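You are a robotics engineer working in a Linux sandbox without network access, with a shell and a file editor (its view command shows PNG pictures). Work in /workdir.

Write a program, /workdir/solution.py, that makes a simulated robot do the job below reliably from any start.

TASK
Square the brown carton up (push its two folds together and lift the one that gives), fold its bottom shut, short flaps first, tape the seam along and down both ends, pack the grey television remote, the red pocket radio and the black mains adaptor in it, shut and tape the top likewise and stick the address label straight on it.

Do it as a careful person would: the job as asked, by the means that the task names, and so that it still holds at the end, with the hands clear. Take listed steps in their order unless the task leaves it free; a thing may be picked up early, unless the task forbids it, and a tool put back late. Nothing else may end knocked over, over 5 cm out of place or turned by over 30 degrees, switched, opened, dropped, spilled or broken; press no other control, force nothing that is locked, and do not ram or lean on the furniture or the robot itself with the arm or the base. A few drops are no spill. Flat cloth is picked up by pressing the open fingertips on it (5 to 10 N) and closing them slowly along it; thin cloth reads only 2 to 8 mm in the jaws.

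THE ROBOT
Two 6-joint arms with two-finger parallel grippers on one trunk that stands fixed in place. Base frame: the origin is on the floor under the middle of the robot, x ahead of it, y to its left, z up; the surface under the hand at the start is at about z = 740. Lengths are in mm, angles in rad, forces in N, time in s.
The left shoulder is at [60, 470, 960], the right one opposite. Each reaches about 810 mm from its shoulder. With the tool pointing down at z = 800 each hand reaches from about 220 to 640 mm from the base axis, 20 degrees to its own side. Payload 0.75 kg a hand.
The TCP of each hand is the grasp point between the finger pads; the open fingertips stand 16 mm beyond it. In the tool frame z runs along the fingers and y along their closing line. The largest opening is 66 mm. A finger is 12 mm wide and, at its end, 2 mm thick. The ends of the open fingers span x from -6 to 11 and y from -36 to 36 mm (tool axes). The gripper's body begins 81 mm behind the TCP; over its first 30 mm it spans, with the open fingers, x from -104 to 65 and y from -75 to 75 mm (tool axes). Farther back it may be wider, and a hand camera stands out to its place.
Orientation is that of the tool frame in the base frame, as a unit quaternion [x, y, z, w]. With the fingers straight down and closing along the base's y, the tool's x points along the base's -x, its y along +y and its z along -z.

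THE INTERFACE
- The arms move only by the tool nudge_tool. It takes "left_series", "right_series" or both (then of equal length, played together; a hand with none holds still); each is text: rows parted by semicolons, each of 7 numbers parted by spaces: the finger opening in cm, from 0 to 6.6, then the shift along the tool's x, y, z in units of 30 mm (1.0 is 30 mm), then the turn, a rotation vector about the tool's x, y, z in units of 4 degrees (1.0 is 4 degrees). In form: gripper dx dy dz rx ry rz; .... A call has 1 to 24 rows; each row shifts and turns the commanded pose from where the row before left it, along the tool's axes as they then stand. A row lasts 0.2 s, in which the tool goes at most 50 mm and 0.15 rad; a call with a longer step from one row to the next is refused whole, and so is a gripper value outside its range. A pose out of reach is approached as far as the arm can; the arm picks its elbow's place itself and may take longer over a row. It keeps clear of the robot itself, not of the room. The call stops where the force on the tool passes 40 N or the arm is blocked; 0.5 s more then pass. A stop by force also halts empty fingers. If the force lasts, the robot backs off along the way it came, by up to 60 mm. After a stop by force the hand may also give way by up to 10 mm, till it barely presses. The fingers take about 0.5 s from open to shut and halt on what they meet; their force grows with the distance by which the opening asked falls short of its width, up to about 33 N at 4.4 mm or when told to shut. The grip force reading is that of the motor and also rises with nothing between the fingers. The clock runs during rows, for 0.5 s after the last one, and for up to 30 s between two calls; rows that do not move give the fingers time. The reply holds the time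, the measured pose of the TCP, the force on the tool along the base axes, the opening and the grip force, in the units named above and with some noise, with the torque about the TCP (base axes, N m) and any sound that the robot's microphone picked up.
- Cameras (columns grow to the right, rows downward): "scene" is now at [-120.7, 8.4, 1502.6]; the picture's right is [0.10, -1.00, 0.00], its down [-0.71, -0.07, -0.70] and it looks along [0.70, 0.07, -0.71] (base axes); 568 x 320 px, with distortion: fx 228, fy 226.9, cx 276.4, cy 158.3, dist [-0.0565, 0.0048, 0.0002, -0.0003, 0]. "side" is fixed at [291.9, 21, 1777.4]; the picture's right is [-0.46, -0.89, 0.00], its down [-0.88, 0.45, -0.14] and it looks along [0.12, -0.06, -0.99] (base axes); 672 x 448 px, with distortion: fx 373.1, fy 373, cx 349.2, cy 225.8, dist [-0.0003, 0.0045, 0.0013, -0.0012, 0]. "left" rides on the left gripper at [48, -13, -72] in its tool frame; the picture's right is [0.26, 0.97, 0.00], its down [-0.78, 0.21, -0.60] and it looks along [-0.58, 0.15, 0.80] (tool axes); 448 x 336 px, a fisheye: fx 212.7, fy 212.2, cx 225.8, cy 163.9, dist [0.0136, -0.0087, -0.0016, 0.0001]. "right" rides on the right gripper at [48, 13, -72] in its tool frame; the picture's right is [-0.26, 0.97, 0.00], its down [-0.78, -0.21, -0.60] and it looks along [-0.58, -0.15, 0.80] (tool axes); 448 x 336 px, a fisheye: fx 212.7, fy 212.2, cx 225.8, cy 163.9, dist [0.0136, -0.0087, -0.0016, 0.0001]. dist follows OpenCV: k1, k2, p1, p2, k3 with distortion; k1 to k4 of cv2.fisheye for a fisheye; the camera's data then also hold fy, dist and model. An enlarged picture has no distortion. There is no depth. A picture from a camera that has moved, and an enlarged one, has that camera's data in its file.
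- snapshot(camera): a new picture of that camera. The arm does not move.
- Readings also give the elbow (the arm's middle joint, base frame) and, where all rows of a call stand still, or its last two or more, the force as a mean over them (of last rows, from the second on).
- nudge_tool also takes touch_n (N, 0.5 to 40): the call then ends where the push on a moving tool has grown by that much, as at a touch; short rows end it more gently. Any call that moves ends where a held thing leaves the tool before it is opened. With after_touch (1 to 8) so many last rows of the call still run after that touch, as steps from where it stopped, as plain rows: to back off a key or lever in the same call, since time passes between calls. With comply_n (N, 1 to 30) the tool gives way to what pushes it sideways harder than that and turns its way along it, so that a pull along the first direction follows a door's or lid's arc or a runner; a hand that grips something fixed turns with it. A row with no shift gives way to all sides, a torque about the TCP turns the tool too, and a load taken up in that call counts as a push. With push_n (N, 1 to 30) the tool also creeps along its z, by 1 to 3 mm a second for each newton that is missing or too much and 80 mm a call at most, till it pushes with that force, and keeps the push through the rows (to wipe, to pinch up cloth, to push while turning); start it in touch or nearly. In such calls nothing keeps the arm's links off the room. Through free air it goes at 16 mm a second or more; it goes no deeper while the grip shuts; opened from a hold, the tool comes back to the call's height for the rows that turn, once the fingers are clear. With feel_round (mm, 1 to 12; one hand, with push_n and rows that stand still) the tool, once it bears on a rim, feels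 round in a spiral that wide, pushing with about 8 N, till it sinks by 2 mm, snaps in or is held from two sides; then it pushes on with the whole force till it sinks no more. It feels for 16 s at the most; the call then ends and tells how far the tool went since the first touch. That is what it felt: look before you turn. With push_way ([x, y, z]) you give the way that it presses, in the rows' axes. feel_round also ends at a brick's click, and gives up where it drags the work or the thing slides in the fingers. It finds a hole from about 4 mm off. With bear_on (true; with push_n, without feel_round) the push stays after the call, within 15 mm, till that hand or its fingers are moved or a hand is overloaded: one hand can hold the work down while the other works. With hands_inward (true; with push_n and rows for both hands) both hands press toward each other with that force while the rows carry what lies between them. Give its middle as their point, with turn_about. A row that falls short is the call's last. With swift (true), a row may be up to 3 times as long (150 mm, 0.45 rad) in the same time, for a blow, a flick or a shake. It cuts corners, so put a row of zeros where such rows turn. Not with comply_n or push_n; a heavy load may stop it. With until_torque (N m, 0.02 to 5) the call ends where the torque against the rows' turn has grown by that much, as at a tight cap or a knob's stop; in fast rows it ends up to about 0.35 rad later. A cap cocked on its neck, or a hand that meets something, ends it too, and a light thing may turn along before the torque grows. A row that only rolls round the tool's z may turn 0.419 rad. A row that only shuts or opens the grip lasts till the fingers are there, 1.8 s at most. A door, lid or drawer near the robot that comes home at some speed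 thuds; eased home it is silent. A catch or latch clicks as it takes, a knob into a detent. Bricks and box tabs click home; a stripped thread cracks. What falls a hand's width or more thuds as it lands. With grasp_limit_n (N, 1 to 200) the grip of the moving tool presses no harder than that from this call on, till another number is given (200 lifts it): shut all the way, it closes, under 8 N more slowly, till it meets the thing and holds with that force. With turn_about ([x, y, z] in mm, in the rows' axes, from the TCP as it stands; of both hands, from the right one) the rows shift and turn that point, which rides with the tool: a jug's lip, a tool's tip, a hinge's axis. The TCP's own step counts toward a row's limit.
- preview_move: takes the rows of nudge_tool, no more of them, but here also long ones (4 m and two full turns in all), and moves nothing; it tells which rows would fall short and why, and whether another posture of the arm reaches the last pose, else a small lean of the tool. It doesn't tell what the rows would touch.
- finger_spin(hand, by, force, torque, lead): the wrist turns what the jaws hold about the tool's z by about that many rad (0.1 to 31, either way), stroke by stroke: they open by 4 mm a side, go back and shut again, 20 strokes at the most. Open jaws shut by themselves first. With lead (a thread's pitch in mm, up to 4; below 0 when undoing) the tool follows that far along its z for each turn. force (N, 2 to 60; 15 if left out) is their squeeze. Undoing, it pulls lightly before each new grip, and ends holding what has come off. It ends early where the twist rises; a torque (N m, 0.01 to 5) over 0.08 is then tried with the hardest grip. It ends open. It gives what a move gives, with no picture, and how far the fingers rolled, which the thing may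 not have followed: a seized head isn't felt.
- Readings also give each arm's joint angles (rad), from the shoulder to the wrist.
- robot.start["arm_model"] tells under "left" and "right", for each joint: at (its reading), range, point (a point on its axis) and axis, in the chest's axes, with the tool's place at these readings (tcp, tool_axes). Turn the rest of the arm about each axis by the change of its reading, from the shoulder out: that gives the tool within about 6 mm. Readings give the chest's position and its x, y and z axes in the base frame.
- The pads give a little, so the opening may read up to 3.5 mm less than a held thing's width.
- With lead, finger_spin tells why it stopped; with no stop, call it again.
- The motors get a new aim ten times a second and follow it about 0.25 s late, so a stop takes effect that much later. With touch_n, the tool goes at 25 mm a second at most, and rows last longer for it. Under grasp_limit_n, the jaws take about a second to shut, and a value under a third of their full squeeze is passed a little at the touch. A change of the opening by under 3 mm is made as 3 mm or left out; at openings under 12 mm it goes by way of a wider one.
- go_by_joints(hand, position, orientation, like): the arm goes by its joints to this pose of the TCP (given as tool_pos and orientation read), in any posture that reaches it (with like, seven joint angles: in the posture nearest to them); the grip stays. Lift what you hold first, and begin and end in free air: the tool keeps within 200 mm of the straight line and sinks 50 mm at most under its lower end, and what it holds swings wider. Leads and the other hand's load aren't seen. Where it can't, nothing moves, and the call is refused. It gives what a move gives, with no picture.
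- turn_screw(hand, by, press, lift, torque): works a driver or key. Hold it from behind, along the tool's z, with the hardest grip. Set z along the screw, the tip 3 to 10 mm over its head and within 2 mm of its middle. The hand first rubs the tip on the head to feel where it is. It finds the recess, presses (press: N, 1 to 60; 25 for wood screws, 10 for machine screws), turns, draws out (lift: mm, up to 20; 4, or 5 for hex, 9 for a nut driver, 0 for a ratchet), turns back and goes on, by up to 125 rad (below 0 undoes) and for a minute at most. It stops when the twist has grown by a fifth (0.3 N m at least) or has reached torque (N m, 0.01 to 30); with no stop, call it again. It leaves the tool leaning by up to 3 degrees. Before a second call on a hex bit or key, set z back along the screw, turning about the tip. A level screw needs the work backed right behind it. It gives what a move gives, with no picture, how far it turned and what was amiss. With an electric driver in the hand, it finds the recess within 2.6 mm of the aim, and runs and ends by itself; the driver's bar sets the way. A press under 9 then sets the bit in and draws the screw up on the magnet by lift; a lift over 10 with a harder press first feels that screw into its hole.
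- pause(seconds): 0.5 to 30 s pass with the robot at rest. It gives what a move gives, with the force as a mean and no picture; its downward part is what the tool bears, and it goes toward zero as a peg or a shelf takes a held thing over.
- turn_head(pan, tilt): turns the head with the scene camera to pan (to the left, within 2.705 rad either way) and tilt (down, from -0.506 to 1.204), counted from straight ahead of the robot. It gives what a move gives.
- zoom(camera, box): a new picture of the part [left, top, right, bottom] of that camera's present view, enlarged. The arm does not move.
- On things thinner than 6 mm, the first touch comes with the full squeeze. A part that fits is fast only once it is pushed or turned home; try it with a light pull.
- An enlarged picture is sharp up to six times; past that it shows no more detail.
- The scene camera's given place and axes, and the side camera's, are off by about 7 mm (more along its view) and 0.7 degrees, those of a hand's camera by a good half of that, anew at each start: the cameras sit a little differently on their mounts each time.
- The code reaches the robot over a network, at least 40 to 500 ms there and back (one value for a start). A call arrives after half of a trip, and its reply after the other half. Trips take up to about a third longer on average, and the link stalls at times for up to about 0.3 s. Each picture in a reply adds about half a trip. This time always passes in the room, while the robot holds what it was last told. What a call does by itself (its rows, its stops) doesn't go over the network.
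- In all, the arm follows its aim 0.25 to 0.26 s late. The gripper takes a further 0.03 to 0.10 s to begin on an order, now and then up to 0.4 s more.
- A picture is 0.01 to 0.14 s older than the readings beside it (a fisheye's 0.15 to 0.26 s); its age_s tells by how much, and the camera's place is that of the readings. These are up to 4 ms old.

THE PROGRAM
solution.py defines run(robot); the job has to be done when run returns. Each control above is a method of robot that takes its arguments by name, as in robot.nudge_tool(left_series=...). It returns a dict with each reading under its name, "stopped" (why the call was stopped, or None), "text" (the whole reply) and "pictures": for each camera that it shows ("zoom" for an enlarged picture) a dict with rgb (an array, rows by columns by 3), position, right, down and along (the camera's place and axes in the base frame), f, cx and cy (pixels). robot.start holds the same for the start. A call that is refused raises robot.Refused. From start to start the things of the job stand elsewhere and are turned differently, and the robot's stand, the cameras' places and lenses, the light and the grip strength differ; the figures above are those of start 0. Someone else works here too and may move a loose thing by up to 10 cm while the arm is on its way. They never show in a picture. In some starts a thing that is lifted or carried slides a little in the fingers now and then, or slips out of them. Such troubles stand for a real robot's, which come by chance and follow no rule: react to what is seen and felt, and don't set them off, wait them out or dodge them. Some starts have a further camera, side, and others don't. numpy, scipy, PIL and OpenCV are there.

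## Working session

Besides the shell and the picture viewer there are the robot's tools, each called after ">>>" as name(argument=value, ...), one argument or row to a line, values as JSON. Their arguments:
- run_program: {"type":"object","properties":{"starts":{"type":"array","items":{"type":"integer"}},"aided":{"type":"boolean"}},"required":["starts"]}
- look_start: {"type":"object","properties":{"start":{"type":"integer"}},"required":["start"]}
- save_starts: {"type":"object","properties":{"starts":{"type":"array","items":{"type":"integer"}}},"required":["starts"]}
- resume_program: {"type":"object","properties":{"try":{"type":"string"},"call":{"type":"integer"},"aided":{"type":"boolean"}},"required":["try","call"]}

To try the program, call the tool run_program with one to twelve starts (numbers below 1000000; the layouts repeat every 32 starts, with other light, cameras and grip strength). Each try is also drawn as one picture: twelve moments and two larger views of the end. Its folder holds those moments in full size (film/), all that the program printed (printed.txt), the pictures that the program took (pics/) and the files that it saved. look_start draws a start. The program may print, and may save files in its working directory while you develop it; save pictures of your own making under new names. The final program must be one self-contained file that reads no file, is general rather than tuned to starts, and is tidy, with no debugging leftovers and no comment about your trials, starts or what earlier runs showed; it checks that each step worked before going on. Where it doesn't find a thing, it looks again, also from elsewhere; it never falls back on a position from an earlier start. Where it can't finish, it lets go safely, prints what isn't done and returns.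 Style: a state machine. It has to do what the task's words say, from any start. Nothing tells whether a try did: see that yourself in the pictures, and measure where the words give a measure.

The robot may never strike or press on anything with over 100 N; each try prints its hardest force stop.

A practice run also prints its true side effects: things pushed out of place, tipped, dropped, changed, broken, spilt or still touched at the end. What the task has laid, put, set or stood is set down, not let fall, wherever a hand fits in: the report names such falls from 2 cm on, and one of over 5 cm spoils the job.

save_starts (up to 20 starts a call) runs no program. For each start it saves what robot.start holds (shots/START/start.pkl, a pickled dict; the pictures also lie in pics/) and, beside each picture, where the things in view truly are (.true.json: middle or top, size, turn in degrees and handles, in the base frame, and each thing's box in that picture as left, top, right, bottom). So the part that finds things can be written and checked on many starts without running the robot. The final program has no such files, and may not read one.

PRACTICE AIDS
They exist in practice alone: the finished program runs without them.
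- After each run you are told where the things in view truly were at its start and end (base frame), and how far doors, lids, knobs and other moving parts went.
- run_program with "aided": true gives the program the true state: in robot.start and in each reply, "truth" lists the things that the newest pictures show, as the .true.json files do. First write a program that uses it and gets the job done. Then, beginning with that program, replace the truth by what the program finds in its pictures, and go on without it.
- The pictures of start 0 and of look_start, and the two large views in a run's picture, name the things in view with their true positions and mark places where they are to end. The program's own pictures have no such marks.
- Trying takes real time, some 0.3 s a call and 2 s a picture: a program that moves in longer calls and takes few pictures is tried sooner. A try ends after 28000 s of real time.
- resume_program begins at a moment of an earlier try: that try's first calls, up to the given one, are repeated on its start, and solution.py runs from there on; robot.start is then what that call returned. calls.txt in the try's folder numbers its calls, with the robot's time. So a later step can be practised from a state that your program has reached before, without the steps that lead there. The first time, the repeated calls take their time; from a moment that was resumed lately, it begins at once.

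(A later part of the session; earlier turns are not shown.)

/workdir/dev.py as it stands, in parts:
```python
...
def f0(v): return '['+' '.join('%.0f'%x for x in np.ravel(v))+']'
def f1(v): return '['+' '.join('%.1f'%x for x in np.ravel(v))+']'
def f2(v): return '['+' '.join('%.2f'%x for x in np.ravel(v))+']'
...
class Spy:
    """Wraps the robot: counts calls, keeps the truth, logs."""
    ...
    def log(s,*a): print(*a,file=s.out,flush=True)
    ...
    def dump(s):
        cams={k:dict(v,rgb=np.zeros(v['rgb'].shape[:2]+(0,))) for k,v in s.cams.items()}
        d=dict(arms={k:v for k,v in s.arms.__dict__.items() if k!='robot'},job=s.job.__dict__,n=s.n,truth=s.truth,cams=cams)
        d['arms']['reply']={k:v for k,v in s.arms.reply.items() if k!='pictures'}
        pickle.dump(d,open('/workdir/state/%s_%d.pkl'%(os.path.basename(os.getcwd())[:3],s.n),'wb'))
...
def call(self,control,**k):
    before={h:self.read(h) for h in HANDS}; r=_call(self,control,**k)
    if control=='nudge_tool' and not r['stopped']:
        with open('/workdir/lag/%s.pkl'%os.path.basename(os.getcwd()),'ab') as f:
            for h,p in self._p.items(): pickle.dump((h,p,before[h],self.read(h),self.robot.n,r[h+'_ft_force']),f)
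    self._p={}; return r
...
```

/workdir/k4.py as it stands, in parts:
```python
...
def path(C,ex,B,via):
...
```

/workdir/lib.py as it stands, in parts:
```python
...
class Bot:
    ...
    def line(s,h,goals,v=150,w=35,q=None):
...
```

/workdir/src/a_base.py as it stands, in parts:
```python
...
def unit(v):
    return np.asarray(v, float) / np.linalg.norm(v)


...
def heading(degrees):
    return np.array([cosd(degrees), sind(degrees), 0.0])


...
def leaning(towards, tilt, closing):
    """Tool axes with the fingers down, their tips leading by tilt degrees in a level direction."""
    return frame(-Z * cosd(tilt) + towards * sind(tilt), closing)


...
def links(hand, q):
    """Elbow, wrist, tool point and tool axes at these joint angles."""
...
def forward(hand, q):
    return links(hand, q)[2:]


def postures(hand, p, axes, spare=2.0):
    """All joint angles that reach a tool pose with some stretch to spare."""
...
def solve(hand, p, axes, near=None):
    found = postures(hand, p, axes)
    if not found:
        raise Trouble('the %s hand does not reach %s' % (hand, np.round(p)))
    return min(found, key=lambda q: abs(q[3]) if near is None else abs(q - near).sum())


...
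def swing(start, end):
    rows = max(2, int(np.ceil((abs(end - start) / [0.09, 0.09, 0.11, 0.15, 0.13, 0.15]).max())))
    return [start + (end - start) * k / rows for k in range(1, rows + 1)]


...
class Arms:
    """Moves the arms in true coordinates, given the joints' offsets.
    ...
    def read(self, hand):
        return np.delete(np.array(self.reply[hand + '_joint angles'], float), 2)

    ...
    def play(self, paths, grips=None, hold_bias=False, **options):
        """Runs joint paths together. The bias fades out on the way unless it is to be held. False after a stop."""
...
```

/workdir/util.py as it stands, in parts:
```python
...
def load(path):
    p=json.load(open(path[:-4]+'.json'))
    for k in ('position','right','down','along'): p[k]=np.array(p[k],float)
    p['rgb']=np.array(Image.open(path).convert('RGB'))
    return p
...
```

```bash
cd /workdir; cat > solution.py <<'EOF'
import sys; sys.path.insert(0,'/workdir')
from dev import *
def run(robot):
    S=Spy(robot,400); A=S.arms=Arms(S); rng=np.random.default_rng(S.no); out=[]
    def rec(tag,before=None,last=None):
        r=A.reply
        for h in HANDS: out.append((tag,h,A.sent[h].copy(),A.read(h),np.r_[r[h+'_ft_force'],r[h+'_wrist_torque']],None if before is None else before[h]))
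    try:
        rec('start')
        for h in HANDS:
            p,R=forward(h,PARK[h]); r=A.call('go_by_joints',hand=h,position=[float(x) for x in p],orientation=[float(x) for x in Rotation.from_matrix(R).as_quat()],like=[float(x) for x in np.insert(PARK[h],2,0)])
            A.sent[h]=A.aim[h]=PARK[h].copy(); S.log(r['time_s'],f1((A.read(h)-PARK[h])*1000))
        S.log(r['text']); rec('park')
        for i in range(22):
            goals={}
            for h,s in (('left',1),('right',-1)):
                for _ in range(200):
                    p=np.array([rng.uniform(280,440),s*rng.uniform(110,330) if i%3 else (rng.uniform(-60,60) if (h=='left')==(i%2==0) else s*400),rng.uniform(850,1000)])
                    R=leaning(heading(rng.uniform(-90,30)*s),rng.uniform(0,40),heading(90+rng.uniform(-70,70)))
                    if postures(h,p,R,8) and abs(solve(h,p,R)[3])<1.5 and solve(h,p,R)[4]>.4: goals[h]=solve(h,p,R); break
                else: goals[h]=PARK[h]
            b=dict(A.sent); A.play({h:swing(A.aim[h],goals[h]) for h in HANDS}); rec('fly',b)
            b=dict(A.sent); A.play({h:swing(A.aim[h],A.aim[h]+rng.uniform(-.05,.05,6)) for h in HANDS}); rec('small',b)
        A.call('pause',seconds=1); rec('pause')
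    except Exception: S.log(traceback.format_exc()[-300:])
    pickle.dump(out,open('/workdir/lag/fit%d.p'%S.no,'wb'))
EOF
```

```text
(no output)
```

>>> run_program(
  starts=[13,22,0],
)

```text
start 13: the program ran to its end; ended at 116 s after 49 calls; force stops 0; side effects: none; picture: runs/028_start13/film.png
truly, at the start (base frame, mm): brown carton middle [383.0, -131.0, 742.0], turned -88.0 degrees; grey television remote middle [367.0, 111.0, 750.0], turned -88.0 degrees; brown carton inside top [343.0, -132.0, 818.0], turned -88.0 degrees; red pocket radio middle [323.0, 44.0, 754.0], turned 89.0 degrees; black mains adaptor middle [545.0, 80.0, 755.0], turned -90.0 degrees; address label middle [629.0, -100.0, 815.0], turned -90.0 degrees; brown carton back wall middle [388.0, -280.0, 751.0], turned to 178.0 degrees (shut 90.0, open 0.0); brown carton back bottom flap middle [304.0, -283.0, 751.0], turned to 0.0 degrees (shut 90.0, open 0.0); brown carton front bottom flap middle [299.0, -133.0, 742.0], turned to 0.0 degrees (shut 90.0, open 0.0); brown carton left wall middle [381.0, -96.0, 748.0], turned to 2.0 degrees (shut 90.0, open 0.0); brown carton back top flap middle [471.0, -278.0, 751.0], turned to 0.0 degrees (shut 90.0, open 0.0); brown carton right bottom flap middle [309.0, -318.0, 744.0], turned to -0.0 degrees (shut 90.0, open 0.0); brown carton left bottom flap middle [302.0, -98.0, 748.0], turned to 0.0 degrees (shut 90.0, open 0.0); brown carton front top flap middle [466.0, -128.0, 742.0], turned to 0.0 degrees (shut 90.0, open 0.0); brown carton left top flap middle [461.0, -93.0, 748.0], turned to 0.0 degrees (shut 90.0, open 0.0); label feeder middle [655.0, -100.0, 777.0], turned -90.0 degrees
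truly, at the end (base frame, mm): brown carton middle [383.0, -131.0, 742.0], turned -88.0 degrees; grey television remote middle [367.0, 111.0, 750.0], turned -88.0 degrees; brown carton inside top [343.0, -132.0, 818.0], turned -88.0 degrees; red pocket radio middle [323.0, 44.0, 754.0], turned 89.0 degrees; black mains adaptor middle [545.0, 80.0, 755.0], turned -90.0 degrees; address label middle [629.0, -100.0, 815.0], turned -90.0 degrees; brown carton left top flap middle [461.0, -93.0, 748.0], turned to 0.0 degrees (shut 90.0, open 0.0); brown carton left wall middle [381.0, -96.0, 748.0], turned to 2.0 degrees (shut 90.0, open 0.0); brown carton front top flap middle [466.0, -128.0, 742.0], turned to 0.0 degrees (shut 90.0, open 0.0); brown carton left bottom flap middle [302.0, -98.0, 748.0], turned to 0.0 degrees (shut 90.0, open 0.0); brown carton front bottom flap middle [299.0, -133.0, 742.0], turned to 0.0 degrees (shut 90.0, open 0.0); label feeder middle [655.0, -100.0, 777.0], turned -90.0 degrees; brown carton back top flap middle [471.0, -278.0, 751.0], turned to 0.0 degrees (shut 90.0, open 0.0); brown carton back wall middle [388.0, -280.0, 751.0], turned to 178.0 degrees (shut 90.0, open 0.0); brown carton back bottom flap middle [304.0, -283.0, 751.0], turned to 0.0 degrees (shut 90.0, open 0.0); brown carton right bottom flap middle [309.0, -318.0, 744.0], turned to -0.0 degrees (shut 90.0, open 0.0)
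truly, parts that move: brown carton back wall turns from 90 (shut) to 0 (open) degrees: 178 at the start, 178 to 178 on the way, 178 at the end; brown carton back bottom flap turns from 90 (shut) to 0 (open) degrees: 0 at the start, 0 to 0 on the way, 0 at the end; brown carton front bottom flap turns from 90 (shut) to 0 (open) degrees: 0 at the start, 0 to 0 on the way, 0 at the end; brown carton left wall turns from 90 (shut) to 0 (open) degrees: 2 at the start, 2 to 2 on the way, 2 at the end; brown carton back top flap turns from 90 (shut) to 0 (open) degrees: 0 at the start, 0 to 0 on the way, 0 at the end; brown carton right bottom flap turns from 90 (shut) to 0 (open) degrees: -0 at the start, -0 to -0 on the way, -0 at the end; brown carton left bottom flap turns from 90 (shut) to 0 (open) degrees: 0 at the start, 0 to 0 on the way, 0 at the end; brown carton front top flap turns from 90 (shut) to 0 (open) degrees: 0 at the start, 0 to 0 on the way, 0 at the end

start 22: the program ran to its end; ended at 122 s after 49 calls; force stops 0; side effects: none; picture: runs/028_start22/film.png
truly, at the start (base frame, mm): brown carton middle [422.0, -155.0, 742.0], turned -87.0 degrees; grey television remote middle [403.0, 121.0, 750.0], turned -95.0 degrees; brown carton inside top [382.0, -157.0, 818.0], turned -87.0 degrees; red pocket radio middle [371.0, 48.0, 754.0], turned -89.0 degrees; black mains adaptor middle [567.0, 48.0, 755.0], turned -75.0 degrees; address label middle [642.0, -84.0, 815.0], turned -94.0 degrees; brown carton back bottom flap middle [345.0, -308.0, 751.0], turned to 0.0 degrees (shut 90.0, open 0.0); brown carton front bottom flap middle [338.0, -159.0, 742.0], turned to 0.0 degrees (shut 90.0, open 0.0); brown carton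 back wall middle [429.0, -304.0, 751.0], turned to 178.0 degrees (shut 90.0, open 0.0); brown carton left bottom flap middle [340.0, -123.0, 748.0], turned to 0.0 degrees (shut 90.0, open 0.0); brown carton right bottom flap middle [351.0, -343.0, 744.0], turned to -0.0 degrees (shut 90.0, open 0.0); brown carton left wall middle [420.0, -120.0, 748.0], turned to 2.0 degrees (shut 90.0, open 0.0); brown carton right wall middle [430.0, -340.0, 744.0], turned to 2.0 degrees (shut 90.0, open 0.0); brown carton back top flap middle [513.0, -300.0, 751.0], turned to 0.0 degrees (shut 90.0, open 0.0); brown carton front top flap middle [505.0, -151.0, 742.0], turned to 0.0 degrees (shut 90.0, open 0.0); brown carton left top flap middle [500.0, -116.0, 748.0], turned to 0.0 degrees (shut 90.0, open 0.0)
truly, at the end (base frame, mm): brown carton middle [422.0, -155.0, 742.0], turned -87.0 degrees; grey television remote middle [403.0, 121.0, 750.0], turned -95.0 degrees; brown carton inside top [382.0, -157.0, 818.0], turned -87.0 degrees; red pocket radio middle [371.0, 48.0, 754.0], turned -89.0 degrees; black mains adaptor middle [567.0, 48.0, 755.0], turned -75.0 degrees; address label middle [642.0, -84.0, 815.0], turned -94.0 degrees; brown carton left wall middle [420.0, -120.0, 748.0], turned to 2.0 degrees (shut 90.0, open 0.0); brown carton left top flap middle [500.0, -116.0, 748.0], turned to 0.0 degrees (shut 90.0, open 0.0); brown carton left bottom flap middle [340.0, -123.0, 748.0], turned to 0.0 degrees (shut 90.0, open 0.0); brown carton front top flap middle [505.0, -151.0, 742.0], turned to 0.0 degrees (shut 90.0, open 0.0); brown carton front bottom flap middle [338.0, -159.0, 742.0], turned to 0.0 degrees (shut 90.0, open 0.0); label feeder middle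 [668.0, -85.0, 777.0], turned -94.0 degrees; brown carton back wall middle [429.0, -304.0, 751.0], turned to 178.0 degrees (shut 90.0, open 0.0); brown carton back top flap middle [513.0, -300.0, 751.0], turned to 0.0 degrees (shut 90.0, open 0.0); brown carton back bottom flap middle [345.0, -308.0, 751.0], turned to 0.0 degrees (shut 90.0, open 0.0); brown carton right wall middle [430.0, -340.0, 744.0], turned to 2.0 degrees (shut 90.0, open 0.0)
truly, parts that move: brown carton back bottom flap turns from 90 (shut) to 0 (open) degrees: 0 at the start, 0 to 0 on the way, 0 at the end; brown carton front bottom flap turns from 90 (shut) to 0 (open) degrees: 0 at the start, 0 to 0 on the way, 0 at the end; brown carton back wall turns from 90 (shut) to 0 (open) degrees: 178 at the start, 178 to 178 on the way, 178 at the end; brown carton left bottom flap turns from 90 (shut) to 0 (open) degrees: 0 at the start, 0 to 0 on the way, 0 at the end; brown carton right bottom flap turns from 90 (shut) to 0 (open) degrees: -0 at the start, -0 to -0 on the way, -0 at the end; brown carton left wall turns from 90 (shut) to 0 (open) degrees: 2 at the start, 2 to 2 on the way, 2 at the end; brown carton right wall turns from 90 (shut) to 0 (open) degrees: 2 at the start, 2 to 2 on the way, 2 at the end; brown carton back top flap turns from 90 (shut) to 0 (open) degrees: 0 at the start, 0 to 0 on the way, 0 at the end

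start 0: the program ran to its end; ended at 106 s after 48 calls; force stops 0; side effects: none; picture: runs/028_start0/film.png
truly, at the start (base frame, mm): brown carton middle [375.0, -80.0, 742.0], turned -90.0 degrees; grey television remote middle [340.0, 175.0, 750.0], turned -90.0 degrees; brown carton inside top [335.0, -80.0, 818.0], turned -90.0 degrees; red pocket radio middle [320.0, 92.0, 754.0], turned -90.0 degrees; black mains adaptor middle [495.0, 130.0, 755.0], turned -90.0 degrees; address label middle [579.0, -50.0, 815.0], turned -90.0 degrees; brown carton back wall middle [375.0, -230.0, 751.0], turned to 178.0 degrees (shut 90.0, open 0.0); brown carton back top flap middle [459.0, -230.0, 751.0], turned to 0.0 degrees (shut 90.0, open 0.0); brown carton back bottom flap middle [291.0, -230.0, 751.0], turned to 0.0 degrees (shut 90.0, open 0.0); brown carton left wall middle [375.0, -45.0, 748.0], turned to 2.0 degrees (shut 90.0, open 0.0); brown carton front top flap middle [459.0, -80.0, 742.0], turned to 0.0 degrees (shut 90.0, open 0.0); brown carton front bottom flap middle [291.0, -80.0, 742.0], turned to 0.0 degrees (shut 90.0, open 0.0); brown carton left top flap middle [455.0, -45.0, 748.0], turned to 0.0 degrees (shut 90.0, open 0.0); brown carton left bottom flap middle [295.0, -45.0, 748.0], turned to 0.0 degrees (shut 90.0, open 0.0); label feeder middle [605.0, -50.0, 777.0], turned -90.0 degrees; red tape gun middle [405.0, -460.0, 769.0], turned 10.0 degrees
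truly, at the end (base frame, mm): brown carton middle [375.0, -80.0, 742.0], turned -90.0 degrees; grey television remote middle [340.0, 175.0, 750.0], turned -90.0 degrees; brown carton inside top [335.0, -80.0, 818.0], turned -90.0 degrees; red pocket radio middle [320.0, 92.0, 754.0], turned -90.0 degrees; black mains adaptor middle [495.0, 130.0, 755.0], turned -90.0 degrees; address label middle [579.0, -50.0, 815.0], turned -90.0 degrees; brown carton left wall middle [375.0, -45.0, 748.0], turned to 2.0 degrees (shut 90.0, open 0.0); brown carton left top flap middle [455.0, -45.0, 748.0], turned to 0.0 degrees (shut 90.0, open 0.0); brown carton front top flap middle [459.0, -80.0, 742.0], turned to 0.0 degrees (shut 90.0, open 0.0); brown carton left bottom flap middle [295.0, -45.0, 748.0], turned to 0.0 degrees (shut 90.0, open 0.0); brown carton front bottom flap middle [291.0, -80.0, 742.0], turned to 0.0 degrees (shut 90.0, open 0.0); label feeder middle [605.0, -50.0, 777.0], turned -90.0 degrees; brown carton back wall middle [375.0, -230.0, 751.0], turned to 178.0 degrees (shut 90.0, open 0.0); brown carton back top flap middle [459.0, -230.0, 751.0], turned to 0.0 degrees (shut 90.0, open 0.0); brown carton back bottom flap middle [291.0, -230.0, 751.0], turned to 0.0 degrees (shut 90.0, open 0.0); red t-shirt middle [691.0, 139.0, 772.0], its own corners (two of the hem, then the upper outer ends) [[687.0, 218.0, 741.0], [695.0, 146.0, 741.0], [593.0, 90.0, 741.0], [768.0, 194.0, 741.0]], the middle of its top edge [669.0, 56.0, 745.0], 20% lying open
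truly, parts that move: brown carton back wall turns from 90 (shut) to 0 (open) degrees: 178 at the start, 178 to 178 on the way, 178 at the end; brown carton back top flap turns from 90 (shut) to 0 (open) degrees: 0 at the start, 0 to 0 on the way, 0 at the end; brown carton back bottom flap turns from 90 (shut) to 0 (open) degrees: 0 at the start, 0 to 0 on the way, 0 at the end; brown carton left wall turns from 90 (shut) to 0 (open) degrees: 2 at the start, 2 to 2 on the way, 2 at the end; brown carton front top flap turns from 90 (shut) to 0 (open) degrees: 0 at the start, 0 to 0 on the way, 0 at the end; brown carton front bottom flap turns from 90 (shut) to 0 (open) degrees: 0 at the start, 0 to 0 on the way, 0 at the end; brown carton left top flap turns from 90 (shut) to 0 (open) degrees: 0 at the start, 0 to 0 on the way, 0 at the end; brown carton left bottom flap turns from 90 (shut) to 0 (open) degrees: 0 at the start, 0 to 0 on the way, 0 at the end
```

```bash
cd /workdir; cat > fitlag.py <<'EOF'
from dev import *
def jac(h,q):
    p,R=forward(h,q); J=np.zeros((6,6))
    for j in range(6):
        p1,R1=forward(h,q+1e-5*np.eye(6)[j]); J[:3,j]=(p1-p)/1e-5/1000; J[3:,j]=Rotation.from_matrix(R1@R.T).as_rotvec()/1e-5
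    return J
import matplotlib; matplotlib.use('Agg'); import matplotlib.pyplot as plt
fig,ax=plt.subplots(3,6,figsize=(16,7.5))
for n,c in zip((13,22,0),'rgb'):
    D=pickle.load(open('lag/fit%d.p'%n,'rb'))
    for h in HANDS:
        E=[d for d in D if d[1]==h and d[0] in('fly','small')]
        dq=np.array([d[2]-d[3] for d in E]); tau=np.array([-jac(h,d[3]).T@d[4] for d in E]); mv=np.array([d[2]-d[5] for d in E]); q=np.array([d[3] for d in E])
        for j in range(6):
            m='.' if h=='left' else '+'
            ax[0,j].plot(dq[:,j]*1000,tau[:,j],c+m); ax[1,j].plot(np.clip(mv[:,j],-.15,.15),dq[:,j]*1000,c+m); ax[2,j].plot(np.clip(mv[:,j],-.15,.15),tau[:,j],c+m)
plt.tight_layout(); plt.savefig('m.png',dpi=80)
EOF
python3 fitlag.py; head -4 runs/028_start13/log.txt; tail -3 runs/028_start0/log.txt | cut -c1-300
```

```text
1.8 [3.0 31.0 -7.0 2.0 9.0 0.0]
3.8 [6.0 26.0 -3.0 -2.0 -4.0 4.0]
time_s: 3.8
left_tool_pos: [329.9, 400.4, 1063.7]
chest position: [0.1, 0.1, 960.1]
chest axes: [[1.0, -0.0001, 0.0], [0.0001, 1.0, 0.0], [0.0, 0.0, 1.0]]
head pan, tilt: [0.098, 0.792]Traceback (most recent call last):
  File "/workdir/fitlag.py", line 7, in <module>
    import matplotlib; matplotlib.use('Agg'); import matplotlib.pyplot as plt
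    ^^^^^^^^^^^^^^^^^
ModuleNotFoundError: No module named 'matplotlib'
```

View /workdir/m.png

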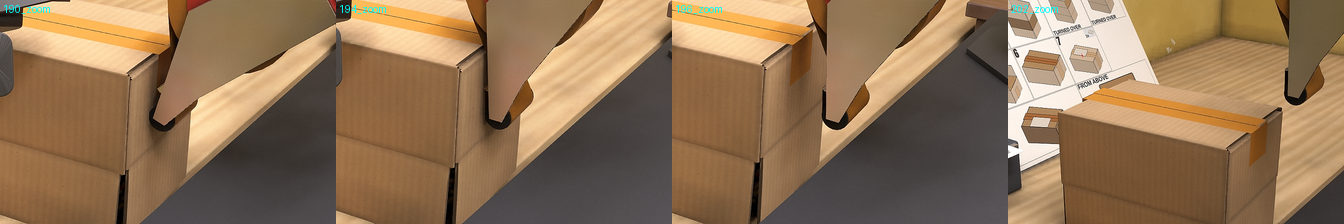

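```bash
cd /workdir; cat > plot.py <<'EOF'
import cv2,numpy as np
def panel(sets,title='',w=230,h=200):
    im=np.full((h,w,3),255,np.uint8); P=np.vstack([np.c_[x,y] for x,y,c in sets]); lo,hi=P.min(0),P.max(0)+1e-9
    f=lambda x,y:(int(8+(x-lo[0])/(hi[0]-lo[0])*(w-16)),int(h-14-(y-lo[1])/(hi[1]-lo[1])*(h-30)))
    cv2.line(im,f(lo[0],0),f(hi[0],0),(200,200,200)); cv2.line(im,f(0,lo[1]),f(0,hi[1]),(200,200,200))
    for x,y,c in sets:
        for a,b in zip(x,y): cv2.circle(im,f(a,b),1,c,-1)
    cv2.putText(im,'%s y %.3g..%.3g'%(title,lo[1],hi[1]),(2,11),0,.38,(0,0,0)); cv2.putText(im,'x %.3g..%.3g'%(lo[0],hi[0]),(2,h-3),0,.38,(0,0,0)); return im
EOF
cat > fitlag.py <<'EOF'
from dev import *
from plot import *
def jac(h,q):
    p,R=forward(h,q); J=np.zeros((6,6))
    for j in range(6):
        p1,R1=forward(h,q+1e-5*np.eye(6)[j]); J[:3,j]=(p1-p)/1e-5/1000; J[3:,j]=Rotation.from_matrix(R1@R.T).as_rotvec()/1e-5
    return J
P=[[[] for j in range(6)] for i in range(3)]
for n,c in zip((13,22,0),((0,0,255),(0,160,0),(255,0,0))):
    D=pickle.load(open('lag/fit%d.p'%n,'rb'))
    for h in HANDS:
        E=[d for d in D if d[1]==h and d[0] in('fly','small')]
        dq=np.array([d[2]-d[3] for d in E]); tau=np.array([-jac(h,d[3]).T@d[4] for d in E]); mv=np.array([d[2]-d[5] for d in E]); q=np.array([d[3] for d in E])
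        cc=c if h=='left' else tuple(int(v*.4+130) for v in c)
        for j in range(6):
            P[0][j].append((dq[:,j]*1000,tau[:,j],cc)); P[1][j].append((np.clip(mv[:,j],-.15,.15),dq[:,j]*1000,cc)); P[2][j].append((np.clip(mv[:,j],-.15,.15),tau[:,j],cc))
cv2.imwrite('m.png',np.vstack([np.hstack([panel(s,'%s%d'%(t,j)) for j,s in enumerate(r)]) for t,r in zip(('tau/lag','lag/mv','tau/mv'),P)]))
EOF
python3 fitlag.py; python3 -c "
import pickle
for n in (13,22,0):
    D=pickle.load(open('lag/fit%d.p'%n,'rb')); print(n,len(D))"; tail -3 runs/028_start0/log.txt | cut -c1-300
```

```text
13 94
22 94
0 94
chest position: [0.1, 0.1, 960.1]
chest axes: [[1.0, -0.0001, 0.0], [0.0001, 1.0, 0.0], [0.0, 0.0, 1.0]]
head pan, tilt: [0.098, 0.792]
```

View /workdir/m.png

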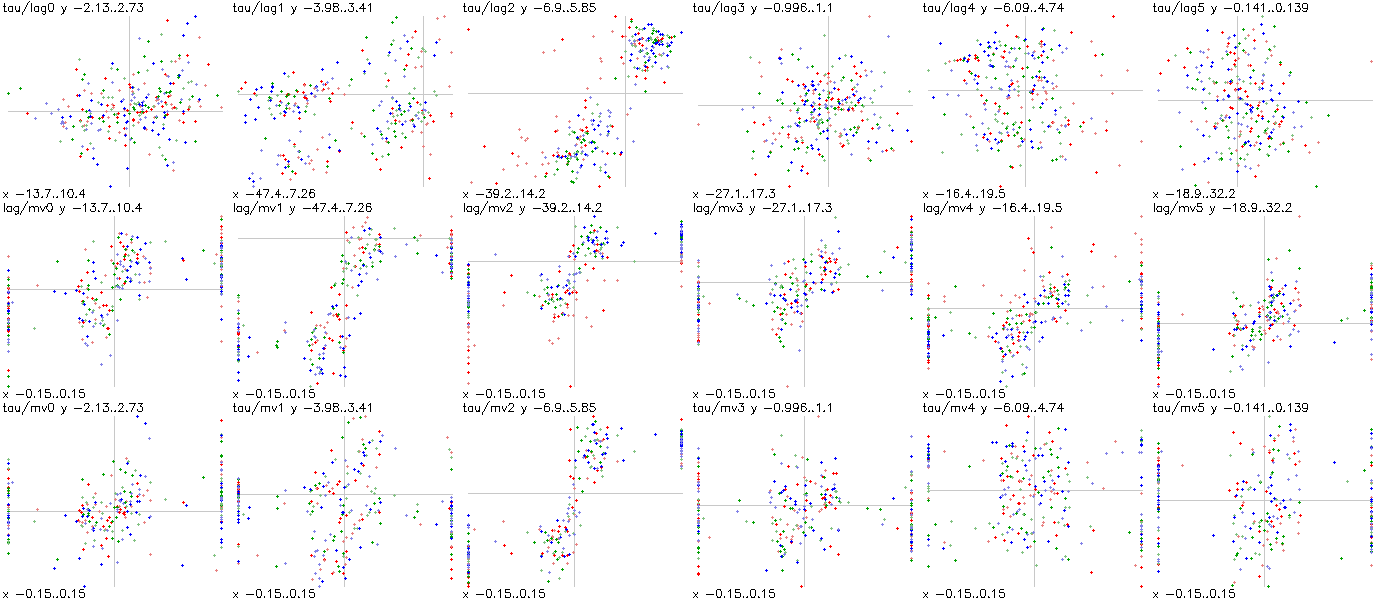

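```bash
cd /workdir; cat > fitlag2.py <<'EOF'
from dev import *
R=[]
for n in (13,22,0):
    D=pickle.load(open('lag/fit%d.p'%n,'rb'))
    for h in HANDS:
        E=[d for d in D if d[1]==h and d[0] in('park','fly','small')]
        for a,d in zip(E,E[1:]):
            e,w,p,ax=links(h,d[3]); rad=lambda v:(v-SHOULDER[h])[:2]@unit((w-SHOULDER[h])[:2])/1000
            g1=.5*rad(e)+.9*rad(w)+.6*rad(p); g2=.9*(rad(w)-rad(e))+.6*(rad(p)-rad(e))
            R.append((n,h,d[2]-d[3],d[3]-a[3],g1,g2,d[2],d[3],d[0],d[2]-a[2]))
pred=np.zeros((len(R),6))
for j in range(6):
    y=np.array([r[2][j] for r in R]); mv=np.array([r[9][j] for r in R]); s=np.sign(mv); g=np.array([r[4 if j<2 else 5] for r in R]); ok=abs(mv)>.04
    A=np.c_[s,np.ones(len(s)),g,s*g] if j in(1,2) else np.c_[s,np.ones(len(s))]
    c=np.linalg.lstsq(A[ok],y[ok],rcond=None)[0]; res=y-A@c; pred[:,j]=A@c
    print(j,f1(c*1000),'g',f2([g.min(),g.max()]),'res %.1f'%(res[ok].std()*1000),'groups',f1([res[ok&np.array([r[0]==n and r[1]==h for r in R])].mean()*1000 for n in(13,22,0) for h in HANDS]),f1([(res*s)[ok&np.array([r[0]==n and r[1]==h for r in R])].mean()*1000 for n in(13,22,0) for h in HANDS]), 'small/fly',f1([(res*s)[ok&np.array([r[8]==k for r in R])].mean()*1000 for k in('small','fly')]))
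ok=[i for i,r in enumerate(R) if r[8]=='fly' and abs(r[9][1:3]).min()>.04]
e0=np.array([forward(R[i][1],R[i][7])[0]-forward(R[i][1],R[i][6])[0] for i in ok]); e1=np.array([forward(R[i][1],R[i][7])[0]-forward(R[i][1],R[i][6]-pred[i])[0] for i in ok])
print(f1(e0.mean(0)),f1(e0.std(0)),f1(e1.mean(0)),f1(e1.std(0)))
EOF
python3 fitlag2.py
```

```text
0 [3.3 0.0] g [0.19 1.02] res 3.3 groups [0.6 0.4 -0.2 -0.2 0.3 -1.1] [0.3 -1.2 0.9 0.3 -0.7 0.8] small/fly [-0.6 0.1]
1 [10.8 -5.6 -22.3 9.8] g [0.19 1.02] res 4.1 groups [1.2 4.0 -2.0 -0.1 -1.6 -0.8] [-0.5 0.0 -0.1 1.0 1.2 -1.3] small/fly [-0.2 0.0]
2 [1.3 12.1 -37.5 17.3] g [0.28 0.50] res 6.6 groups [-1.6 -7.2 1.8 0.8 3.4 2.4] [0.3 2.2 0.1 -1.0 -0.1 -1.5] small/fly [-2.5 0.3]
3 [5.4 -0.1] g [0.28 0.50] res 5.3 groups [-0.3 -1.9 -0.5 1.0 0.1 1.3] [1.3 -0.1 -0.6 0.2 0.0 -0.7] small/fly [-0.9 0.2]
4 [4.5 -0.7] g [0.28 0.50] res 4.8 groups [-0.2 5.2 0.3 -1.0 -2.3 -1.4] [0.9 1.2 -1.3 -1.3 0.4 0.2] small/fly [1.1 -0.3]
5 [4.9 1.3] g [0.28 0.50] res 6.5 groups [-0.2 1.1 0.2 1.0 0.2 -2.4] [1.1 -0.8 1.2 -0.4 -1.2 0.2] small/fly [-0.2 0.0]
[-1.1 -0.1 -8.6] [1.7 2.9 4.2] [-0.1 -0.1 -0.1] [1.2 1.3 1.2]
```

```bash
cd /workdir; cat > t.py <<'EOF'
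from dev import *
def jac(h,q):
    p,R=forward(h,q); p=p+16*R[:,2]; J=np.zeros((3,6))
    for j in range(6):
        p1,R1=forward(h,q+1e-5*np.eye(6)[j]); J[:3,j]=(p1+16*R1[:,2]-p)/1e-5/1000
    return J
for f in ('lag/026_start13.pkl','lag/027_start13.pkl'):
  with open(f,'rb') as fh:
    for _ in range(100):
        try: h,p,before,after,n,F=pickle.load(fh)
        except EOFError: break
        if h=='left' and n<150: print(n,'lag0',f0((p[0]-before)*1000),'lag1',f0((p[-1]-after)*1000),'moved',f0((after-before)*1000),'JtF',f2(jac(h,after).T@[0,0,-1]),F,f2(after))
EOF
python3 t.py
```

```text
145 lag0 [7 -25 -13 -9 17 3] lag1 [7 -8 -8 -13 14 11] moved [0 0 15 -7 -33 7] JtF [0.00 0.66 0.43 0.02 0.13 0.00] [3.8, -6.8, 5.5] [1.06 0.70 1.13 -0.19 0.64 -2.71]
145 lag0 [7 -25 -13 -9 17 3] lag1 [6 23 3 -23 19 21] moved [1 8 36 -24 -108 28] JtF [0.00 0.67 0.43 0.02 0.14 0.00] [0.3, -4.2, 16.6] [1.06 0.71 1.15 -0.20 0.56 -2.69]
```

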